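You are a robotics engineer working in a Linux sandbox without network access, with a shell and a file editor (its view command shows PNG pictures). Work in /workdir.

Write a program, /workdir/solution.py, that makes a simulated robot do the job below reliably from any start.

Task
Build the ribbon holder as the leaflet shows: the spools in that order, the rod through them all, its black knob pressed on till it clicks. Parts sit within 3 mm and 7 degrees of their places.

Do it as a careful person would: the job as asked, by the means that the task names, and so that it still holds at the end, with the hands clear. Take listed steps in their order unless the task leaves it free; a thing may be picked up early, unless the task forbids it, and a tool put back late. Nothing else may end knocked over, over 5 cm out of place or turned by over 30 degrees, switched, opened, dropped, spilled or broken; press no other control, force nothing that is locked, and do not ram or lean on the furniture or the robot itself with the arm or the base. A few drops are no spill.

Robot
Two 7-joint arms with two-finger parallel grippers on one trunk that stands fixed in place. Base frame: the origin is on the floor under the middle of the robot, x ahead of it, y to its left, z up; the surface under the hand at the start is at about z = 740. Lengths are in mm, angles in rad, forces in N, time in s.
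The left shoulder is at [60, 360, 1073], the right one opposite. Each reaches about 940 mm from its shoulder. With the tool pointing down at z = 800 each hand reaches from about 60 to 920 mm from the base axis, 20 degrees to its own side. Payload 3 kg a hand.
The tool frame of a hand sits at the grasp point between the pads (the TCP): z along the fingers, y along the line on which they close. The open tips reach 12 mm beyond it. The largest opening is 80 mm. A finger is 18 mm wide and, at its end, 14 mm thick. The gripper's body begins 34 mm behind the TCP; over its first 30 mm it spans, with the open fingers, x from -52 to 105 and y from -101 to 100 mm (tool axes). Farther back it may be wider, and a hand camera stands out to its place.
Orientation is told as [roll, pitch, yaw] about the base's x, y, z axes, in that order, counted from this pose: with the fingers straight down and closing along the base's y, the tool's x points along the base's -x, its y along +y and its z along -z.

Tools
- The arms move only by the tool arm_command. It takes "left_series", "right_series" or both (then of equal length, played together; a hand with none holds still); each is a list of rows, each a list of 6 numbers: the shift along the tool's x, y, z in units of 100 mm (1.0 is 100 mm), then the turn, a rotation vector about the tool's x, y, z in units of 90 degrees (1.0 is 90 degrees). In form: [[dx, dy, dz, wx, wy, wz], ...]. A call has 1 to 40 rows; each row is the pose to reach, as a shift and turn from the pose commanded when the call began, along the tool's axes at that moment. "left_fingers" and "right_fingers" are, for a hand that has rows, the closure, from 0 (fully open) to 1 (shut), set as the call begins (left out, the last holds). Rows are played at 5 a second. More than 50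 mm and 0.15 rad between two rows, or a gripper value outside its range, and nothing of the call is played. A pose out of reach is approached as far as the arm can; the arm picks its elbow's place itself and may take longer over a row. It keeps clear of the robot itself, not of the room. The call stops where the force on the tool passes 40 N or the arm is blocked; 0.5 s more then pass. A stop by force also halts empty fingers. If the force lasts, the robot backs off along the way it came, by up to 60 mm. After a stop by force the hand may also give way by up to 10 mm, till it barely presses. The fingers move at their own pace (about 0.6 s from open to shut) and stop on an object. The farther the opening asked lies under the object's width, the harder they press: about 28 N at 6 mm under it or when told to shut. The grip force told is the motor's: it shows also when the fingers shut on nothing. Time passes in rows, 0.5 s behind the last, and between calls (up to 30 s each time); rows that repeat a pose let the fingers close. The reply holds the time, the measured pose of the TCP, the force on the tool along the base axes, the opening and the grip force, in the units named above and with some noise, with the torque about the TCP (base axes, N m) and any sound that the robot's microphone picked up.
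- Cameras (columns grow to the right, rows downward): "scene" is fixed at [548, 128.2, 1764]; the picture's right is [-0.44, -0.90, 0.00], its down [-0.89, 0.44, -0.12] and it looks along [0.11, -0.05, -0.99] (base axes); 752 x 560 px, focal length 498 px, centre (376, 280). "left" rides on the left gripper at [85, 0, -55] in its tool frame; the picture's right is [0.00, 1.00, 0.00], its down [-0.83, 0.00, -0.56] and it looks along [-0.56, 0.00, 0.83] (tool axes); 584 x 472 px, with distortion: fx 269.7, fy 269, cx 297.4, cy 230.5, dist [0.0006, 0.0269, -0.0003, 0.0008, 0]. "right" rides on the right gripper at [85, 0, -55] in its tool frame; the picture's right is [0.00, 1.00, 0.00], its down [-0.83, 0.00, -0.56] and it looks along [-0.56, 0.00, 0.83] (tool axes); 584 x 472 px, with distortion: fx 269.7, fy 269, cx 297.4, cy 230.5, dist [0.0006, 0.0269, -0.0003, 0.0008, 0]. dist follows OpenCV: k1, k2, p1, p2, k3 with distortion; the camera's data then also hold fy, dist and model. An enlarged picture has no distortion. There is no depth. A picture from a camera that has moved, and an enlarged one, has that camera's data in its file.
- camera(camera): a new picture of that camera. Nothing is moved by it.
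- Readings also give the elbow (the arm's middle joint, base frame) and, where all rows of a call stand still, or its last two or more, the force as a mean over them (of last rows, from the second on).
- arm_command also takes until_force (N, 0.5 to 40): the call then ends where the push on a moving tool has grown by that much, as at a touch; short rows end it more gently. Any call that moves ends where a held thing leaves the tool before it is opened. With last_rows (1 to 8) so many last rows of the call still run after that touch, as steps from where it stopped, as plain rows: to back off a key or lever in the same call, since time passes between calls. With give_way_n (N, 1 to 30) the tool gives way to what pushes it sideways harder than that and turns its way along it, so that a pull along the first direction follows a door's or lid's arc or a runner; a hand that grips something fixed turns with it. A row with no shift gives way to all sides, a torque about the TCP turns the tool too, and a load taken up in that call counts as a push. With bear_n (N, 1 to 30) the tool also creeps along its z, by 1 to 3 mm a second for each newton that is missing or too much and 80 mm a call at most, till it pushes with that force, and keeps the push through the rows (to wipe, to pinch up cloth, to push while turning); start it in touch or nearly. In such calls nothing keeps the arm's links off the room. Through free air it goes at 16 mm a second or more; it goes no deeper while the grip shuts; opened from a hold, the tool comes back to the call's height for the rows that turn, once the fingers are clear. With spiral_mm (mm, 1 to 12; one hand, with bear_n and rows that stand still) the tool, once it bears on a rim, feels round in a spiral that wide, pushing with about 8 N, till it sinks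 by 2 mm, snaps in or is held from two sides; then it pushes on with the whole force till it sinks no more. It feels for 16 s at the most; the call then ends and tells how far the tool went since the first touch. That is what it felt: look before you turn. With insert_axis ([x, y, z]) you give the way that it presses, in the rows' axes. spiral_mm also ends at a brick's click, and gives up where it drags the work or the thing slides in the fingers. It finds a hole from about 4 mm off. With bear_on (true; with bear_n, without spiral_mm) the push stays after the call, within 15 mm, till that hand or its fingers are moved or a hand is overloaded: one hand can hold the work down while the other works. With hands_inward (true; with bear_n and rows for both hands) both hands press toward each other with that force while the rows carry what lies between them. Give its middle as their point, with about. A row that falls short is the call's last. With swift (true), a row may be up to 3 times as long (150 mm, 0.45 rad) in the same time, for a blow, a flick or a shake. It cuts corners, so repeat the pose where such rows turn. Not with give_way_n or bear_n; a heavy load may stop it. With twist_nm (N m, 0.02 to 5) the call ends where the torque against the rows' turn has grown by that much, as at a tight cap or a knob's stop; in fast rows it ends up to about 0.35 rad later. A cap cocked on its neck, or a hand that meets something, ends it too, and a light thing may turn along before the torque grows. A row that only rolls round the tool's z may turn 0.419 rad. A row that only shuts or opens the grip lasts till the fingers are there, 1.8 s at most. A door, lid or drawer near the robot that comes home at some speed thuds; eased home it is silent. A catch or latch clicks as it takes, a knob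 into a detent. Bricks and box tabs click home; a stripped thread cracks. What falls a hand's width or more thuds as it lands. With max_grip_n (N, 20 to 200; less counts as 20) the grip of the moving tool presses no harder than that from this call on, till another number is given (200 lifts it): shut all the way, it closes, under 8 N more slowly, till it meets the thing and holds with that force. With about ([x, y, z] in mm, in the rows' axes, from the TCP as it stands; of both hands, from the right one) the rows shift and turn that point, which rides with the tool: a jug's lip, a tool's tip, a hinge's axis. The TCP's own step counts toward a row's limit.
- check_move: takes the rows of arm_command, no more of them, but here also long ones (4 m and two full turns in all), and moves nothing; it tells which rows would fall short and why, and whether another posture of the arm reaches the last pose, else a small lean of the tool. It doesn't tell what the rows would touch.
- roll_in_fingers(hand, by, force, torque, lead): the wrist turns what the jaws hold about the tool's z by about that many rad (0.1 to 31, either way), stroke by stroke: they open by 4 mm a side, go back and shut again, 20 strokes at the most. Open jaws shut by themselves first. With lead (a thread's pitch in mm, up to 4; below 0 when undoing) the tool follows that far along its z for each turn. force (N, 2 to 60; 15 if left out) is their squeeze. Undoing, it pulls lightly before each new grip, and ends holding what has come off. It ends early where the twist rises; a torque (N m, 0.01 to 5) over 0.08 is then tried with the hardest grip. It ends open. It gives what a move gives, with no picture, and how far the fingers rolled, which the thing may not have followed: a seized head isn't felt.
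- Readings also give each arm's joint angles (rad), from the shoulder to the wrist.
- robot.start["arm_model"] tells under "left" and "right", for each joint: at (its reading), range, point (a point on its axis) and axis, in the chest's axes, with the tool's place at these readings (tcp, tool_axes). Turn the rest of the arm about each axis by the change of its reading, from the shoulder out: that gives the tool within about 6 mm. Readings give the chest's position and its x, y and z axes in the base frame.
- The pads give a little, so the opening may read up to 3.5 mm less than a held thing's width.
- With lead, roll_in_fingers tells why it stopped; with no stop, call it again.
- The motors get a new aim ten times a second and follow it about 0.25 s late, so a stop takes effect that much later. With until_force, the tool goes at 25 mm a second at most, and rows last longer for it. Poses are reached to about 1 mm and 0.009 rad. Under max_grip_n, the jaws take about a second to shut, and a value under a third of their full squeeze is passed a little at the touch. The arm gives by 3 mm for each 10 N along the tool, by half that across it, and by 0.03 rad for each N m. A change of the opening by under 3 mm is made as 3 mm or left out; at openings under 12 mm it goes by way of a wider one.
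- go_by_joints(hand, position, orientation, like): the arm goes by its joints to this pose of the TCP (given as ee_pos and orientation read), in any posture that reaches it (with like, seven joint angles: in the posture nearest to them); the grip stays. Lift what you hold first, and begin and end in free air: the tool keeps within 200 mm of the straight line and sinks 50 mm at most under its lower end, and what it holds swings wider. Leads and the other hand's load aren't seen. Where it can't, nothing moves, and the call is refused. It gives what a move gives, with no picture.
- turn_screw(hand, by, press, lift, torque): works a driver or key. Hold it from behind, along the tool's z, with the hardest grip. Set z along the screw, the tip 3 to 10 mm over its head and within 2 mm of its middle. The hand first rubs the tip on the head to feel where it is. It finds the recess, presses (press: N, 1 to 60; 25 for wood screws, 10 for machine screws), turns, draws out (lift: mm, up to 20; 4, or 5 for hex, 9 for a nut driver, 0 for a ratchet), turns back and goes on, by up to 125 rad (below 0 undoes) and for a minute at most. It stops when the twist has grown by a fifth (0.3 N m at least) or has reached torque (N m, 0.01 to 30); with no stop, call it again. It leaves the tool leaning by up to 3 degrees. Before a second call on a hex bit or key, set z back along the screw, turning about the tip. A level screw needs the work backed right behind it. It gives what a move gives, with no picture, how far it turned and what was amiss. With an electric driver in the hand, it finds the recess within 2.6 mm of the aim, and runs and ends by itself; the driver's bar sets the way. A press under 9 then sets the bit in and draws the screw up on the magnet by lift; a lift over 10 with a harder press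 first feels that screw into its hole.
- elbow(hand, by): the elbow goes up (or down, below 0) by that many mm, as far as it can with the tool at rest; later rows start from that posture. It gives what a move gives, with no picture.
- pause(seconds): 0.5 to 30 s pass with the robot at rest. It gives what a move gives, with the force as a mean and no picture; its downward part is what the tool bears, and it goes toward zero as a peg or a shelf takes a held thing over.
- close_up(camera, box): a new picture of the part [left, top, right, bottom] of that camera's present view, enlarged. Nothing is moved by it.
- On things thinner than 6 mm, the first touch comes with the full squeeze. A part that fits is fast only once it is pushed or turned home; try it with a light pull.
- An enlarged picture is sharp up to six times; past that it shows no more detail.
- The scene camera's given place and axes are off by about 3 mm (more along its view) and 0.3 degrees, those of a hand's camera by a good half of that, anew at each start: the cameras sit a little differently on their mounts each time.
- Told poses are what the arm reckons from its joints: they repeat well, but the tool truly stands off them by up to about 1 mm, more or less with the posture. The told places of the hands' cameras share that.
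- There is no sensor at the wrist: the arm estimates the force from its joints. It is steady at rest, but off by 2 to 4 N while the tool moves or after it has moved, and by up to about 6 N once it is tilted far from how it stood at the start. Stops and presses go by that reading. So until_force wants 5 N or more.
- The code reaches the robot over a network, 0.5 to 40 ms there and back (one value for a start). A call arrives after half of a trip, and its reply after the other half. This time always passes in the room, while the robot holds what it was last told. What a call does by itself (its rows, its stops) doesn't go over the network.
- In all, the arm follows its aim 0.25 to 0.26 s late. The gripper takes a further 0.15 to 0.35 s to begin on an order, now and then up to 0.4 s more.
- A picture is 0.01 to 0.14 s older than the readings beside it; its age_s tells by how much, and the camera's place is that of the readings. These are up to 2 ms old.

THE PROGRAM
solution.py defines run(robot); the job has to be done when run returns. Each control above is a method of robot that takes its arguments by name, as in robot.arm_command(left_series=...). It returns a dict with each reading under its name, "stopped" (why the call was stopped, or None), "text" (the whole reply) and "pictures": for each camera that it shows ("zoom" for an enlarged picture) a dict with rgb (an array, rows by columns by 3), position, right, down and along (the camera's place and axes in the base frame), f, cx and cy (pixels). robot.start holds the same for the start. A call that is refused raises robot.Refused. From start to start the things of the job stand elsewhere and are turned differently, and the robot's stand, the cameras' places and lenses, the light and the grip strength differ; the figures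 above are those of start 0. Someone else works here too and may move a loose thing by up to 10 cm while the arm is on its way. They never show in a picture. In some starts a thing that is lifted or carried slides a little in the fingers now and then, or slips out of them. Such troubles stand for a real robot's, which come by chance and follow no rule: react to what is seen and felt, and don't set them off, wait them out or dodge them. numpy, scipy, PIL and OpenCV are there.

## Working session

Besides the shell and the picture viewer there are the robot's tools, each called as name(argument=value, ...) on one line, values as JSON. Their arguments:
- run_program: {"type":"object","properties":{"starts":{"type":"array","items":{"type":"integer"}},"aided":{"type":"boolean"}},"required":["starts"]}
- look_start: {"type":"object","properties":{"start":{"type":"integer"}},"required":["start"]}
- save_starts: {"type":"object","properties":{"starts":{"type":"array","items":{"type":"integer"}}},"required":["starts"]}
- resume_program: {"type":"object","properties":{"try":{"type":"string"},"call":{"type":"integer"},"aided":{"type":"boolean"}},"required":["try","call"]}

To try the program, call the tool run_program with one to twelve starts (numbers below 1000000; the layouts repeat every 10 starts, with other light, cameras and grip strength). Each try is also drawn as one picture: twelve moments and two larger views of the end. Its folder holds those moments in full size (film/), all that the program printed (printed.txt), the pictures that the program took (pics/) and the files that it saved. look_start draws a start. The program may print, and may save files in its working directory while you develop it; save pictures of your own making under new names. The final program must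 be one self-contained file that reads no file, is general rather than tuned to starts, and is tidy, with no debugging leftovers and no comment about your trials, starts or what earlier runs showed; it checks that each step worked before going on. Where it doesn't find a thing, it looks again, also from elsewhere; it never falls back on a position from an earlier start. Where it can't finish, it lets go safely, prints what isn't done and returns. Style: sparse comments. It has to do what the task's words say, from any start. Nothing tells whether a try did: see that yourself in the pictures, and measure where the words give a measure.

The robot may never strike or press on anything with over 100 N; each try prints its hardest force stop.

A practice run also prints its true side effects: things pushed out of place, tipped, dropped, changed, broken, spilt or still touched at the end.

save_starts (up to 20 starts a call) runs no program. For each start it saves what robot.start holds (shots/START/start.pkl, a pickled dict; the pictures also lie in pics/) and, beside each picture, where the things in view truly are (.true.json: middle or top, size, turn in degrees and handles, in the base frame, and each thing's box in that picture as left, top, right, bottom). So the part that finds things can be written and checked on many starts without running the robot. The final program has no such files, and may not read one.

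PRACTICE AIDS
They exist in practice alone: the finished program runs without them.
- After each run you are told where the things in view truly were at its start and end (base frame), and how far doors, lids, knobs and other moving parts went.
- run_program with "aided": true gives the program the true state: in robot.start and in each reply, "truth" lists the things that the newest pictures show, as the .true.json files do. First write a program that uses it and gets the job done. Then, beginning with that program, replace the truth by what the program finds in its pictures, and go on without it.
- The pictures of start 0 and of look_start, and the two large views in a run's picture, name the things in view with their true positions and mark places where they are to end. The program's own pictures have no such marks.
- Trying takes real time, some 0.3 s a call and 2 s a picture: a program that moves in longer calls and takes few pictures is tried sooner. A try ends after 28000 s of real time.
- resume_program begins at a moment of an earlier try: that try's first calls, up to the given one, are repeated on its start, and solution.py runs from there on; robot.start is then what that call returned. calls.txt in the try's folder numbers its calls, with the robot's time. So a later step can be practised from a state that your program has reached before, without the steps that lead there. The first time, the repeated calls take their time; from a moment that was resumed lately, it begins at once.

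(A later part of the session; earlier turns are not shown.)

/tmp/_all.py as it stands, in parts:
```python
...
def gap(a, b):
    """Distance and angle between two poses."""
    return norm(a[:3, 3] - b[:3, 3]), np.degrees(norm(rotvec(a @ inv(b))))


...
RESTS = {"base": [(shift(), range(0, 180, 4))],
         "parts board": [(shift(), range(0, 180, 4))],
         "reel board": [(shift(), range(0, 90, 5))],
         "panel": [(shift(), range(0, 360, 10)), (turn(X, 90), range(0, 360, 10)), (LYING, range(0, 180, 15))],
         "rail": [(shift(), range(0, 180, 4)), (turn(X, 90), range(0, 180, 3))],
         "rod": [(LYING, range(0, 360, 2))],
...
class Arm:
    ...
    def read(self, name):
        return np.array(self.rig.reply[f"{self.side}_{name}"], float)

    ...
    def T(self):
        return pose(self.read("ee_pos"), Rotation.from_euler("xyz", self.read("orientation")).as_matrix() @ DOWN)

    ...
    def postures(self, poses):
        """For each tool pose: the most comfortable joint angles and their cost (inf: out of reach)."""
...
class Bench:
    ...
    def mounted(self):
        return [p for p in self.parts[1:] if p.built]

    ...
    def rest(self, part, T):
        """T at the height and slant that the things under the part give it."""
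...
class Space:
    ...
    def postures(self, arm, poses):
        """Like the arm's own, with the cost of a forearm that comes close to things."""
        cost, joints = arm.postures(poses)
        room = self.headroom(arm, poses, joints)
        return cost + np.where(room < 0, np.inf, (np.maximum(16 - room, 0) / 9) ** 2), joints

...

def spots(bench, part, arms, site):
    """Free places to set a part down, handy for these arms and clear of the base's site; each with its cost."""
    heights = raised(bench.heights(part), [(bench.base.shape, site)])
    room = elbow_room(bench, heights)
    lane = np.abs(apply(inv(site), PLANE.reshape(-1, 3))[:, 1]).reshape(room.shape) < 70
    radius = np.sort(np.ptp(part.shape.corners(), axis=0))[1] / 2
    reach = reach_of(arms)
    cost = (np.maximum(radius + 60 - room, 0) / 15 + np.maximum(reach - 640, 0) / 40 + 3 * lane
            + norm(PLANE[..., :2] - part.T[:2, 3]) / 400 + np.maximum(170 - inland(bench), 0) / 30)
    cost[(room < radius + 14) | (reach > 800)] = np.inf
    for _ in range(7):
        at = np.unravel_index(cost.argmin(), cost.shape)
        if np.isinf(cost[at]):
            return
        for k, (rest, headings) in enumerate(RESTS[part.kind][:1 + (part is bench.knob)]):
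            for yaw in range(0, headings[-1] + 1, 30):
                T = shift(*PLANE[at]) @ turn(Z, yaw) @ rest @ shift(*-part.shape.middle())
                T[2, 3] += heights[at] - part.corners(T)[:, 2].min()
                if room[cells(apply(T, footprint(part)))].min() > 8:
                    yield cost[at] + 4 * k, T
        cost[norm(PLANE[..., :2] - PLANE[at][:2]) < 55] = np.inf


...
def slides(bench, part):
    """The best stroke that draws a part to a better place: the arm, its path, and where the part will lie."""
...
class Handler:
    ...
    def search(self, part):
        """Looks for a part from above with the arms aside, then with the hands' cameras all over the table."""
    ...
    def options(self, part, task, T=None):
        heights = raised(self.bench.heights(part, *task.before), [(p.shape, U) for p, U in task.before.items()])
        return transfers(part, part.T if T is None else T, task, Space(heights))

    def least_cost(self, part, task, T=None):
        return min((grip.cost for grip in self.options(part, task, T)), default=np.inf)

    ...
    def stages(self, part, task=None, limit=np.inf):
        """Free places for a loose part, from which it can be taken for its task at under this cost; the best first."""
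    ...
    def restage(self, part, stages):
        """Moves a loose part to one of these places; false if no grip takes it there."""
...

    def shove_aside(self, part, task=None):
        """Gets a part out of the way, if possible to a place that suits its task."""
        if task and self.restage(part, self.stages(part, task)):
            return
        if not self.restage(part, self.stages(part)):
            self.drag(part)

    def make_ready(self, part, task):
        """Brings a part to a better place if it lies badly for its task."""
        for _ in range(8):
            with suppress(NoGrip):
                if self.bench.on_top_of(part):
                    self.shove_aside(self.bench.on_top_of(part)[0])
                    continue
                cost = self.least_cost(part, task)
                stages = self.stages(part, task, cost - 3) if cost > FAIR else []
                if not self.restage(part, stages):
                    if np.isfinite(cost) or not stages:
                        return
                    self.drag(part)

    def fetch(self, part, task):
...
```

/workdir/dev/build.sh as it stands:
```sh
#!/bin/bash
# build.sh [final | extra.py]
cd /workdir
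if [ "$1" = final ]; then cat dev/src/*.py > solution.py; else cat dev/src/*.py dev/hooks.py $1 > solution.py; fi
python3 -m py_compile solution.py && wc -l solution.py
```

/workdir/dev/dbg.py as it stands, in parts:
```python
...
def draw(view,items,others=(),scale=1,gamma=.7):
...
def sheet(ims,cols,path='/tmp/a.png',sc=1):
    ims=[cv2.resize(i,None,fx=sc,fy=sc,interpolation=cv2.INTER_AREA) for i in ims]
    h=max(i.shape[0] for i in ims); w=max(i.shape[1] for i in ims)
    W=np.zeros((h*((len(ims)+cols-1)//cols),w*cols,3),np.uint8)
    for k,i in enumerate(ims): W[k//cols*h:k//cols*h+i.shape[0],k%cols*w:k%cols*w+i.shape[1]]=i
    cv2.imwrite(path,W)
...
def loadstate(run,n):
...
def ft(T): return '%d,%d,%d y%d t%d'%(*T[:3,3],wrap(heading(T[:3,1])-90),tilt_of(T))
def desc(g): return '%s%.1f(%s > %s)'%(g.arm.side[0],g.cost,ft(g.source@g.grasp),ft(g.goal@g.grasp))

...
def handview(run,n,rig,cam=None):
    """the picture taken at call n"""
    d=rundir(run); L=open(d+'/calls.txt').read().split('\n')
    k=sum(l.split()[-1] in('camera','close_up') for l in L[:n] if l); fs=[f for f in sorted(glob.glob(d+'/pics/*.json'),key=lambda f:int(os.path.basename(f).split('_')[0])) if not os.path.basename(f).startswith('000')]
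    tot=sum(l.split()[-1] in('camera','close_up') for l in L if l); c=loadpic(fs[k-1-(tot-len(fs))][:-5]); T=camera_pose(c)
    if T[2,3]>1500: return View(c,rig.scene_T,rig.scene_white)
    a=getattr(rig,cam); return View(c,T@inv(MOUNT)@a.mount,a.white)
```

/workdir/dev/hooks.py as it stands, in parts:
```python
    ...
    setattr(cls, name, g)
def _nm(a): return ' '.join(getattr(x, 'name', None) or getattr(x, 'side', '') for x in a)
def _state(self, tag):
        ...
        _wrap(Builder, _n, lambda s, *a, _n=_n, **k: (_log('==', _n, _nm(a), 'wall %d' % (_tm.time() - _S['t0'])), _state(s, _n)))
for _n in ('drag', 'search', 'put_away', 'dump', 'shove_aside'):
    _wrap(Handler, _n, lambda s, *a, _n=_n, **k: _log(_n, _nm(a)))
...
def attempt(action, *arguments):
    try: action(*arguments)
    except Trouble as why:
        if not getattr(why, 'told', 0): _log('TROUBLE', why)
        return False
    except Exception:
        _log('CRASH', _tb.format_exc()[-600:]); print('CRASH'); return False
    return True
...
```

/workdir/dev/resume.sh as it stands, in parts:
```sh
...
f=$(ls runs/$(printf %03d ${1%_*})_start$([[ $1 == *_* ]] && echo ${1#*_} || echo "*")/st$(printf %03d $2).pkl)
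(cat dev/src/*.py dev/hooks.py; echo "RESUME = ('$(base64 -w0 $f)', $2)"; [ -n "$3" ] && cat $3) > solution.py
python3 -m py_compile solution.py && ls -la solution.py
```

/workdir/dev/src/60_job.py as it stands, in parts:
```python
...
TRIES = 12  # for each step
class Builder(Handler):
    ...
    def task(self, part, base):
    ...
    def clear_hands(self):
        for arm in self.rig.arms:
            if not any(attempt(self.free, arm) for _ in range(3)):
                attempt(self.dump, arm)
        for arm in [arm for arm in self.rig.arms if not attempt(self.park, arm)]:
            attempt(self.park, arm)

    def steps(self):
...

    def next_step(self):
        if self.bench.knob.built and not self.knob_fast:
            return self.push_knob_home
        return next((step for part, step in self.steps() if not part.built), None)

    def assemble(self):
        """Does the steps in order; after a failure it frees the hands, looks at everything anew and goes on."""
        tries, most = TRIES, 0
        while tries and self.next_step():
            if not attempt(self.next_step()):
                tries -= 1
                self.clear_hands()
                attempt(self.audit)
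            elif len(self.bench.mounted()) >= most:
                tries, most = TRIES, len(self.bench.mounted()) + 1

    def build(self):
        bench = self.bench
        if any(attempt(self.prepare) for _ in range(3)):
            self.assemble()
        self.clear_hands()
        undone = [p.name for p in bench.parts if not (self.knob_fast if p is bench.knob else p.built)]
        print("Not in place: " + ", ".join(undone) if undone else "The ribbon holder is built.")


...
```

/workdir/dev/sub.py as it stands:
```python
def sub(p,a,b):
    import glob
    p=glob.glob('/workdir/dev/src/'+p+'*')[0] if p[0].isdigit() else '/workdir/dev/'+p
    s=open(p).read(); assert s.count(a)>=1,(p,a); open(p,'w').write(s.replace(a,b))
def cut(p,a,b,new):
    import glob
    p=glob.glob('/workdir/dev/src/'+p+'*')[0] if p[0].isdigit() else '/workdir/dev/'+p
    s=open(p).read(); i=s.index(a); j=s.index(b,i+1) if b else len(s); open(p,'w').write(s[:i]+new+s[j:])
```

```bash
cd /workdir; awk '$1>=325 && $1<=331' runs/048_start251/postures.txt | awk '{printf "%s %s pos %.0f %.0f %.0f\n",$1,$2,$6,$10,$14}'; python3 - <<'EOF'
exec(open('dev/dbg.py').read())
B,b,rig=loadstate('48_251',297)
ims=[draw(handview('48_251',n,rig,'left'),[]) for n in (338,)]
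sheet(ims,1,sc=1.5)
EOF
grep -v "check .* True\| base 0.[89]\|noreach\|grip 0.[89]\|feel .* free" runs/048_start253/log.txt | awk '$1+0>=213' | head -75 | sed 's/  */ /g' | cut -c1-140
```

```text
325 1 pos 616 232 803
326 1 pos 615 231 759
327 1 pos 616 231 759
328 1 pos 615 231 779
330 1 pos 623 125 809
331 1 pos 623 125 808
213 == lower red spool wall 642
213 restage red spool 30
213 drag red spool
217 look red 0.96 [757. 148. 749.6] moved [-2.9 0.1 -1.5] [-0. 0.1 -0.1]
217 restage red spool 30
217 drag red spool
222 feel left hit short [ 0.1 -0.3 8.8] F [-0.4 0. 1.3]
222 touch left -0.2
223 stroke [748.4 160.7 777.1] y137.8 t29.9 [756.4 180. 777.1] y137.8 t29.9 end [ 0.2 -1.7 -0.2] [-0.1 -0.3 -0.1]
227 look red 0.98 [766.9 167.7 749.7] moved [ 0.4 -3.4 0.1] [-0. 0.1 0.1]
227 restage red spool 30
227 drag red spool
232 feel left hit short [0.7 0.8 8.5] F [-0.1 0. 0.7]
232 touch left -0.5
233 stroke [753.8 176.6 776.5] y139.9 t20.1 [733. 176.6 776.5] y139.9 t20.1 end [1.8 0.1 0.2] [ 0. -0.5 0. ]
237 look red 0.95 [745.1 167.4 750.3] moved [ 3.2 -0.4 0.6] [-0.1 -0.1 2.8]
237 restage red spool 30
237 drag red spool
242 feel left hit short [ 1. -0. 7.8] F [-2. -0.4 1.8]
242 touch left -1.2
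243 stroke [739. 177.1 776.8] y139.3 t48.2 [759.8 177.1 776.8] y139.3 t48.2 end [-1.3 -0.6 0.1] [ 0.1 0. -0.1]
247 look red 0.98 [756.5 166.1 749.8] moved [-13.6 -1.3 -0.5] [-0. 0. -0.1]
247 restage red spool 30
247 drag red spool
252 feel left hit short [-0.5 0. 8.4] F [-1.2 -0.1 0.4]
252 touch left -0.6
253 STOP stopped in row 5 (left hand): the force on the tool passed its limit at 40 N (the readings
253 stroke [743. 177.9 776.5] y139.3 t19.9 [762.3 185.9 776.5] y139.3 t19.9 end [-11.5 -6.7 0.1] [-0. -0.1 0. ]
256 look red 0.96 [766.8 168.1 750.1] moved [-12.7 -7.6 0.3] [-0. -0. 1.]
256 restage red spool 30
256 drag red spool
261 feel left hit short [0.5 0.1 8. ] F [-1.3 0.3 0.9]
261 touch left -1.0
262 stroke [760.1 177.8 776.7] y139.5 t48.1 [780.9 177.8 776.7] y139.5 t48.1 end [-2.1 -1.2 0. ] [-0.3 -0.3 -0.2]
266 look red 0.97 [789.1 166.6 750. ] moved [-2.7 -1.5 -0.1] [-0. -0. 0.1]
266 restage red spool 30
266 drag red spool
271 feel left hit short [ 0.7 -0.2 8.3] F [-0.7 0. 0.5]
271 touch left -0.7
272 stroke [774.2 176. 776.9] y140.1 t48.1 [753.4 176. 776.9] y140.1 t48.1 end [ 1.8 1.5 -0.1] [-0.1 -0.7 0.2]
276 look red 0.97 [773.2 164.9 749.8] moved [ 9.1 -1.8 -0.2] [-0. 0. 0.]
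276 restage red spool 30
276 drag red spool
281 feel left hit short [-0.1 0.1 8.2] F [-1.3 1. 1.3]
281 touch left -0.8
282 stroke [757.9 176.2 776.6] y139.7 t48.0 [738.6 184.2 776.6] y139.7 t48.0 end [2.4 0.2 0.7] [-0.2 -0.7 -0. ]
286 look red 0.97 [757.1 171.3 749.9] moved [ 7.1 -3.2 0.1] [-0. 0. 0.]
286 TROUBLE in pick there is no way to take the red spool
286 restage red spool 30
286 drag red spool
291 feel left hit short [0.8 0.2 8.5] F [-0.4 0.4 0.4]
291 touch left -0.5
292 stroke [745.3 181.5 776.7] y139.8 t20.1 [766.1 181.5 776.7] y139.8 t20.1 end [-1. -1. -0.1] [ 0.1 0.1 -0.1]
296 look red 0.95 [778.9 169.5 750. ] moved [-3.3 -1.7 0.1] [-0. -0. 0.6]
296 restage red spool 30
296 drag red spool
301 feel left hit short [0.6 0.4 8.3] F [-1.1 0.8 0. ]
301 touch left -0.7
302 stroke [758.8 178.3 776.5] y140.2 t20.2 [739.5 170.3 776.5] y140.2 t20.2 end [ 0.7 4. -2.3] [ 0.3 -0.4 0. ]
306 look red 0.97 [769. 162.4 749.4] moved [13.3 2.4 -0.6] [-0. 0. 0.5]
306 restage red spool 30
306 drag red spool
311 feel left hit short [ 0.3 -0.2 6.4] F [-0.5 -0.2 0.6]
311 touch left -2.6
312 STOP stopped in row 3 (left hand): the force on the tool passed its limit at 40 N (the readings
312 stroke [745.3 171. 774.3] y159.4 t47.6 [771.3 173.9 774.3] y134.4 t47.6 end [-24.5 -3.5 -0.2] [-0.2 -0.2 23.1]
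315 look red 0.97 [775.8 160.4 749.9] moved [-16.4 7.6 0.5] [-0. -0. 0.2]
315 restage red spool 30
315 drag red spool
320 feel left hit short [0.3 0.1 8.2] F [ 0. -0.5 0.5]
320 touch left -0.8
321 stroke [753.7 173.8 776.8] y139.4 t48.1 [734.4 181.8 776.8] y139.4 t48.1 end [-0.4 -0.5 -6.9] [0.2 0.1 0.1]
324 look red 0.10 [747.3 181.9 751.4] moved [-5.4 12. 1.5] [-0. -0. 0.1]
325 find red spool [776. 157.1 750.3] [ 0. -0. 1.]
325 look red 0.96 [776. 157.1 749.9] moved [-0. -0.1 -0.4] [-0. -0.1 0.1]
```

View /tmp/a.png

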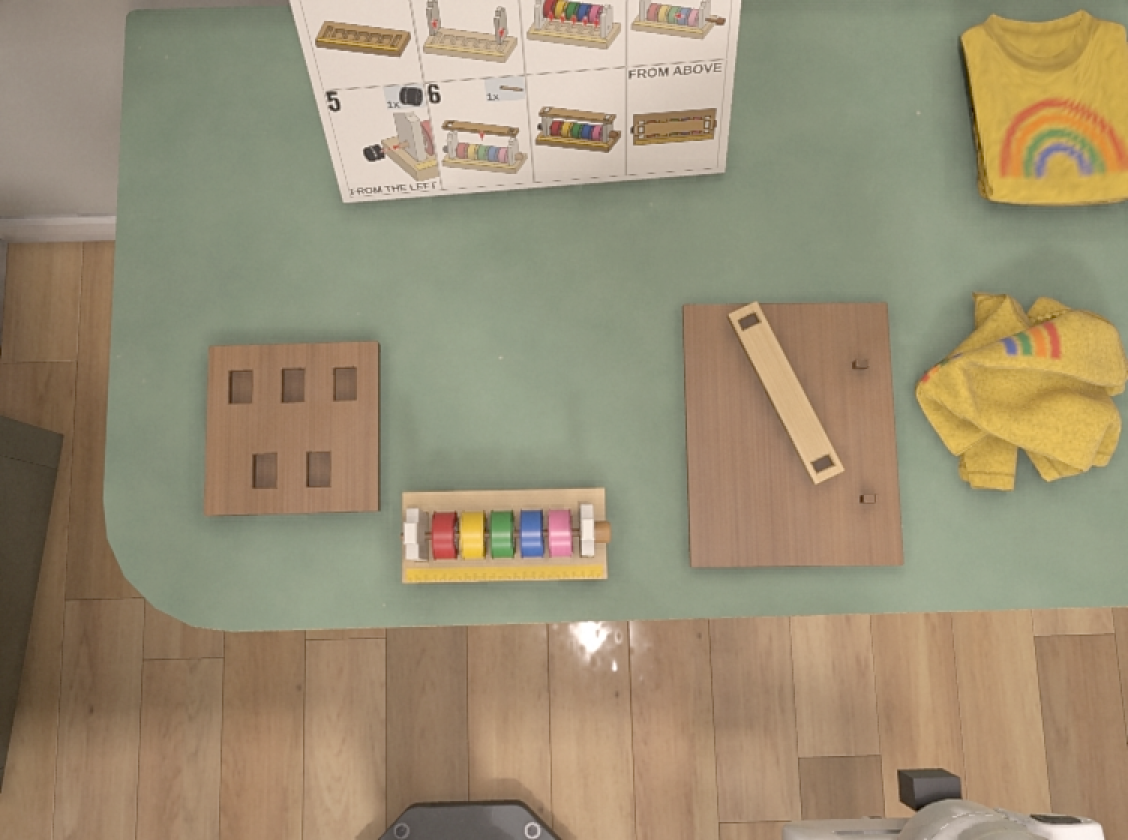

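```bash
cd /workdir; cat > /tmp/drops.py <<'EOF'
import glob,re,numpy as np,os
tot=0
for d in sorted(glob.glob('runs/0[34]*_start*')):
    if int(d[5:8])<36 or not os.path.exists(d+'/postures.txt'): continue
    L=open(d+'/log.txt').read().split('\n')
    if not any('mounts' in l for l in L): continue
    tot+=1
    P=[l.split() for l in open(d+'/postures.txt')]
    for i,l in enumerate(L):
        m=re.search(r'the (.*) slipped out',l)
        if not m: continue
        n=int(l.split()[0]); name=m.group(1)
        if name in('base','top rail') or 'panel' in name: continue
        pk=[x for x in L[:i] if 'picked '+name in x][-1]; side='1' if ' left ' in pk else '-1'
        p=[q for q in P if int(q[0])<=n and q[1]==side][-1]; pos=np.array([p[5],p[9],p[13]],float)
        f=[x for x in L[i:i+40] if 'find '+name in x and 'False' not in x]
        at=np.array(re.findall(r'-?\d+\.\d*',f[0].split(name)[1])[:6],float) if f else None
        print(d[5:],n,name,pos.round(), None if at is None else ((at[:3]-pos)[:2].round(),at[2],at[3:]), 'thud' if any('thud' in x for x in L[i-5:i+1]) else '')
print(tot)
EOF
python3 /tmp/drops.py; ls runs/048_start251/film | tr '\n' ' '
```

```text
037_start134 265 pink spool [712.  81. 887.] (array([22., 69.]), np.float64(771.2), array([ 0., -1.,  0.])) thud
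037_start138 263 pink spool [790. 146. 887.] (array([ 3., 24.]), np.float64(766.8), array([0., 0., 1.])) 
041_start205 198 yellow spool [639.  39. 889.] (array([ 377., -589.]), np.float64(765.1), array([-0. , -1. ,  0.3])) 
041_start205 241 yellow spool [638. 115. 798.] (array([-3.,  5.]), np.float64(765.4), array([-0.2, -0.9,  0.3])) 
041_start205 943 knob [663. 218. 809.] (array([47., 12.]), np.float64(766.6), array([ 1. , -0.2,  0. ])) 
045_start217 294 pink spool [695.  35. 887.] (array([10., 58.]), np.float64(765.0), array([-0.1, -1. ,  0. ])) thud
045_start218 286 pink spool [764. 106. 888.] (array([37., 29.]), np.float64(766.6), array([0., 0., 1.])) thud
046_start226 160 green spool [778. 159. 850.] (array([  9., -20.]), np.float64(766.4), array([0., 0., 1.])) 
046_start229 283 blue spool [687.  26. 893.] (array([20., 59.]), np.float64(769.9), array([-0. , -0.9,  0.5])) 
047_start239 94 knob [700. 238. 787.] (array([ -2., -29.]), np.float64(751.0), array([-1., -0., -0.])) 
047_start242 279 pink spool [795. 144. 889.] (array([ 2., 24.]), np.float64(766.4), array([0., 0., 1.])) 
047_start242 401 knob [632.  69. 809.] (array([-30., 133.]), np.float64(751.0), array([-0.9, -0.5,  0. ])) 
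048_start248 228 blue spool [685.  68. 887.] (array([ 35., -28.]), np.float64(757.5), array([ 0. , -0.3,  0.9])) thud
048_start248 264 blue spool [700. -90. 848.] (array([-10.,   2.]), np.float64(764.4), array([0.6, 0. , 0.8])) 
048_start248 385 knob [ 754. -166.  795.] (array([-63., -34.]), np.float64(751.0), array([ 0.2, -1. ,  0. ])) 
048_start251 331 knob [623. 125. 808.] None thud
048_start253 205 red spool [738.  98. 888.] (array([22., 50.]), np.float64(751.1), array([0., 0., 1.])) thud
66
00_0s.png 01_68s.png 02_217s.png 03_384s.png 04_667s.png 05_800s.png 06_1008s.png 07_1210s.png 08_1282s.png 09_1351s.png 10_1554s.png 11_1644s.png 
```

```bash
cd /workdir; grep -v "check .* True\| base 0.[89]\|noreach\|grip 0.[89]\|feel .* \|touch\|restage" runs/048_start253/log.txt | awk '$1+0>=326 && $1+0<=440' | head -50 | sed 's/  */ /g' | cut -c1-130; ls runs/048_start253/st*.pkl | sed 's/.*st//' | tr '\n' ' '; python3 - <<'EOF'
exec(open('dev/dbg.py').read())
B,b,rig=loadstate('48_253',213)
a=draw(handview('48_253',211,rig,'left'),[])
sheet([a[:472,:],cv2.imread('runs/048_start253/f256.jpg')],2)
EOF
```

```text
331 stroke [761.9 171.1 777.2] y139.0 t30.0 [776.7 185.9 777.2] y139.0 t30.0 end [-1.6 -3.5 -0.1] [-0.2 -0.3 -0.2]
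335 look red 0.97 [791.6 169.5 749.9] moved [-2.1 -5.3 -0.1] [-0. 0. 0.]
335 drag red spool
341 stroke [776. 179. 777.] y140.7 t48.0 [755.2 179. 777. ] y140.7 t48.0 end [3.3 3.7 1.6] [ 0.2 -0.9 0.2]
345 look red 0.97 [780.9 170.6 750. ] moved [14.4 1.1 0.1] [-0. 0. 0.]
345 drag red spool
351 stroke [751.7 182.5 774.8] y140.4 t30.1 [730.9 182.5 774.8] y140.4 t30.1 end [ 0.4 0.5 -8.5] [-0.2 0.3 -0.4]
354 look red 0.09 [751.6 176. 751. ] moved [-4.3 5.4 1.1] [ 0. -0. 0.]
355 find red spool [782.9 169. 750.1] [0. 0. 1.]
355 look red 0.97 [782.8 168.9 750.3] moved [-0.1 -0.1 0.2] [-0. -0. 0.]
355 drag red spool
361 stroke [767.1 178.5 777.1] y140.1 t40.2 [746.3 178.5 777.1] y140.1 t40.2 end [3.3 0.7 0. ] [-0.2 -0.4 -0. ]
365 look red 0.97 [761.1 168.9 749.7] moved [ 3.3 0. -0.6] [-0. 0. -0.]
365 TROUBLE in pick there is no way to take the red spool
365 TROUBLE in lower the red spool cannot be taken
365 == clear_hands wall 1075
369 elbow left
373 == lower red spool wall 1092
373 drag red spool
379 stroke [739.9 181.3 776.2] y139.8 t47.7 [759.2 173.3 776.2] y139.8 t47.7 end [-1. 0.6 0.2] [ 0.2 -0.2 0.1]
383 look red 0.97 [783.4 159.2 750.1] moved [-0.8 -0.1 0.4] [-0. 0. -0.]
383 drag red spool
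389 stroke [774.9 171.7 776.8] y139.6 t47.7 [789.7 186.5 776.8] y139.6 t47.7 end [-0.3 -2. -0.1] [-0.3 -0.3 -0.3]
393 look red 0.97 [791.4 165.8 750.1] moved [ -9.7 -11.1 -0. ] [ 0. -0. 0.]
393 drag red spool
399 stroke [775.7 174.9 776.7] y140.1 t48.2 [754.9 174.9 776.7] y140.1 t48.2 end [2.5 4. 1.2] [ 0.4 -0.7 0.2]
403 look red 0.97 [780.9 165. 749.8] moved [14.5 -0.8 -0.3] [-0. 0. -0.]
403 drag red spool
409 stroke [752.2 176.4 774.4] y139.8 t20.0 [731.4 176.4 774.4] y139.8 t20.0 end [ 0.4 -0.2 -6.8] [-0.1 -0.2 0.2]
412 look red 0.16 [770.8 154.1 797.4] moved [ 14.9 -10.9 47.7] [-69. -55.7 -16.7]
413 find red spool [782.9 164.8 750.5] [0. 0. 1.]
413 look red 0.98 [782.9 164.8 750. ] moved [-0. 0. -0.4] [ 0. -0. 0.]
413 drag red spool
419 stroke [753.7 179.9 775.5] y140.0 t48.1 [734.4 187.9 775.5] y140.0 t48.1 end [ 0.7 -0.1 -12.7] [ 0.4 0.4 -0.2]
423 look red 0.12 [754.7 188.6 750.9] moved [-5.1 14.2 0.8] [-0. -0. -0.]
424 find red spool [783.8 164.2 750.2] [ 0. -0. 1.]
424 look red 0.97 [783.7 164.1 750. ] moved [-0.1 -0. -0.3] [ 0.1 0. -0.3]
429 look red 0.96 [783.4 163.2 750.6] moved [-0.3 -0.9 0.6] [ 0.1 -0.1 -1.3]
433 picked red spool left c7.9 [784.6 165.1 763.1] y-121.4 t-27.9 -> [621.2 141.7 767.2] y-150.1 t61.9 w49.0
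022.pkl 061.pkl 078.pkl 085.pkl 091.pkl 132.pkl 154.pkl 194.pkl 213.pkl 365.pkl 373.pkl 462.pkl 483.pkl 504.pkl 523.pkl 544.pkl 583.pkl 615.pkl 641.pkl 
```

View /tmp/a.png

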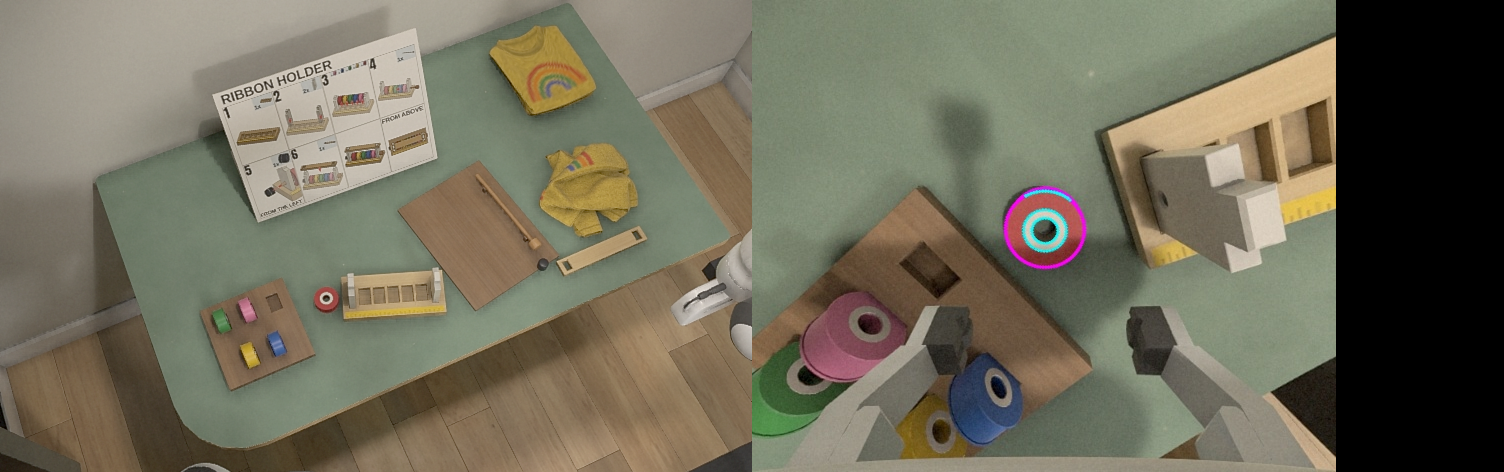

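```bash
cd /workdir; python3 - <<'EOF'
exec(open('dev/sub.py').read())
sub('45','''def spots(bench, part, arms, site):
    """Free places to set a part down, handy for these arms and clear of the base's site; each with its cost."""
''','''def spots(bench, part, arms, site, as_it_lies=False):
    """Free places to set a part down, handy for these arms and clear of the base's site; each with its cost."""
    rests = RESTS[part.kind][:1 + (part is bench.knob)]
    if as_it_lies:
        rests = [max(RESTS[part.kind], key=lambda rest: abs(rest[0][2, :3] @ part.T[2, :3]))]
''')
sub('45','enumerate(RESTS[part.kind][:1 + (part is bench.knob)]):','enumerate(rests):')
sub('50','''        if task and self.restage(part, self.stages(part, task)):
            return
        if not self.restage(part, self.stages(part)):
            self.drag(part)
''','''        if task and self.restage(part, self.stages(part, task)):
            return
        if not self.restage(part, self.stages(part)):
            self.bring_out(part, self.rig.arms)
''')
sub('50','''                    if np.isfinite(cost) or not stages:
                        return
                    self.drag(part)
''','''                    if np.isfinite(cost) or not stages:
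                        return
                    self.bring_out(part, task.arms)
''')
sub('50','''    def shove_aside(''','''    def bring_out(self, part, arms):
        """Moves a part into the open as it lies: in the fingers if they get round it, else under their tips."""
        places = sorted(spots(self.bench, part, arms, self.site, True), key=lambda stage: stage[0])
        if not self.restage(part, [(cost, T) for cost, T in places if gap(T, part.T)[0] > 40]):
            self.drag(part)

    def shove_aside(''')
cut('60','    def next_step(self):','    def build(self):','''    def next_step(self):
        """The first part that is not in place, and the step that puts it there."""
        if self.bench.knob.built and not self.knob_fast:
            return self.bench.knob, self.push_knob_home
        return next(((part, step) for part, step in self.steps() if not part.built), None)

    def assemble(self):
        """Does the steps in order; after a failure it frees the hands, looks at everything anew and goes on."""
        tries, most = TRIES, 0
        while tries > 0 and self.next_step():
            part, step = self.next_step()
            if not attempt(step):
                self.clear_hands()
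                attempt(self.audit)
                tries -= 1 if part.T is not None else TRIES / 3
            elif len(self.bench.mounted()) >= most:
                tries, most = TRIES, len(self.bench.mounted()) + 1

''')
sub('hooks.py',"for _n in ('drag', 'search',","for _n in ('drag', 'bring_out', 'search',")
sub('hooks.py',"def _nm(a): return ' '.join(getattr(x, 'name', None) or getattr(x, 'side', '') for x in a)","def _nm(a): return ' '.join(getattr(x, 'name', None) or getattr(x, 'side', '') for x in a)")
EOF
cat > /tmp/t.py <<'EOF'
exec(open('dev/dbg.py').read())
def trial(run,n,name):
    B,b,rig=loadstate(run,n)
    p=[q for q in b.parts if q.name==name][0]
    def pick(part,task):
        g=B.options(part,task)[0]; print('   pick',desc(g)); part.T=g.goal; 
    B.pick=pick; B.set_down=lambda a:None
    def drag(part):
        arm,path,res=slides(b,part); print('   drag',ft(path[0]),ft(path[-1])); part.T=res
    B.drag=drag
    t=time.time(); task=B.task(p,b.base.T if b.mounted() else B.site); print(run,n,name,p.T[:3,3]); B.make_ready(p,task); print('   cost',B.least_cost(p,task),'%.0fs'%(time.time()-t))
trial('48_253',213,'red spool'); trial('48_253',373,'red spool'); trial('46_221',89,'first panel')
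EOF
python3 /tmp/t.py
```

```text
48_253 213 red spool [759.84 147.88 751.07]
   pick l0.9(760,149,756 y-104 t-16 > 633,150,756 y-165 t-15)
   pick r3.6(629,150,756 y0 t-31 > 627,152,767 y150 t58)
   cost 1.2784865008275612 12s
48_253 373 red spool [761.12 168.9  749.67]
   pick l0.6(761,168,755 y-89 t0 > 631,148,756 y-90 t0)
   pick r3.6(629,148,756 y0 t-31 > 627,150,767 y150 t58)
   cost 1.2786538534431697 12s
46_221 89 first panel [ 936.31 -267.56  746.  ]
   drag 922,-262,768 y161 t40 811,-216,768 y161 t40
   cost 4.309323458953054 13s
```

```bash
cd /workdir; dev/build.sh; python3 dev/lint.py | head -5
```

```text
2434 solution.py
attr never read told
_shot {'N'}
_state {'tag'}
run {'start'}
_rec {'r'}
```

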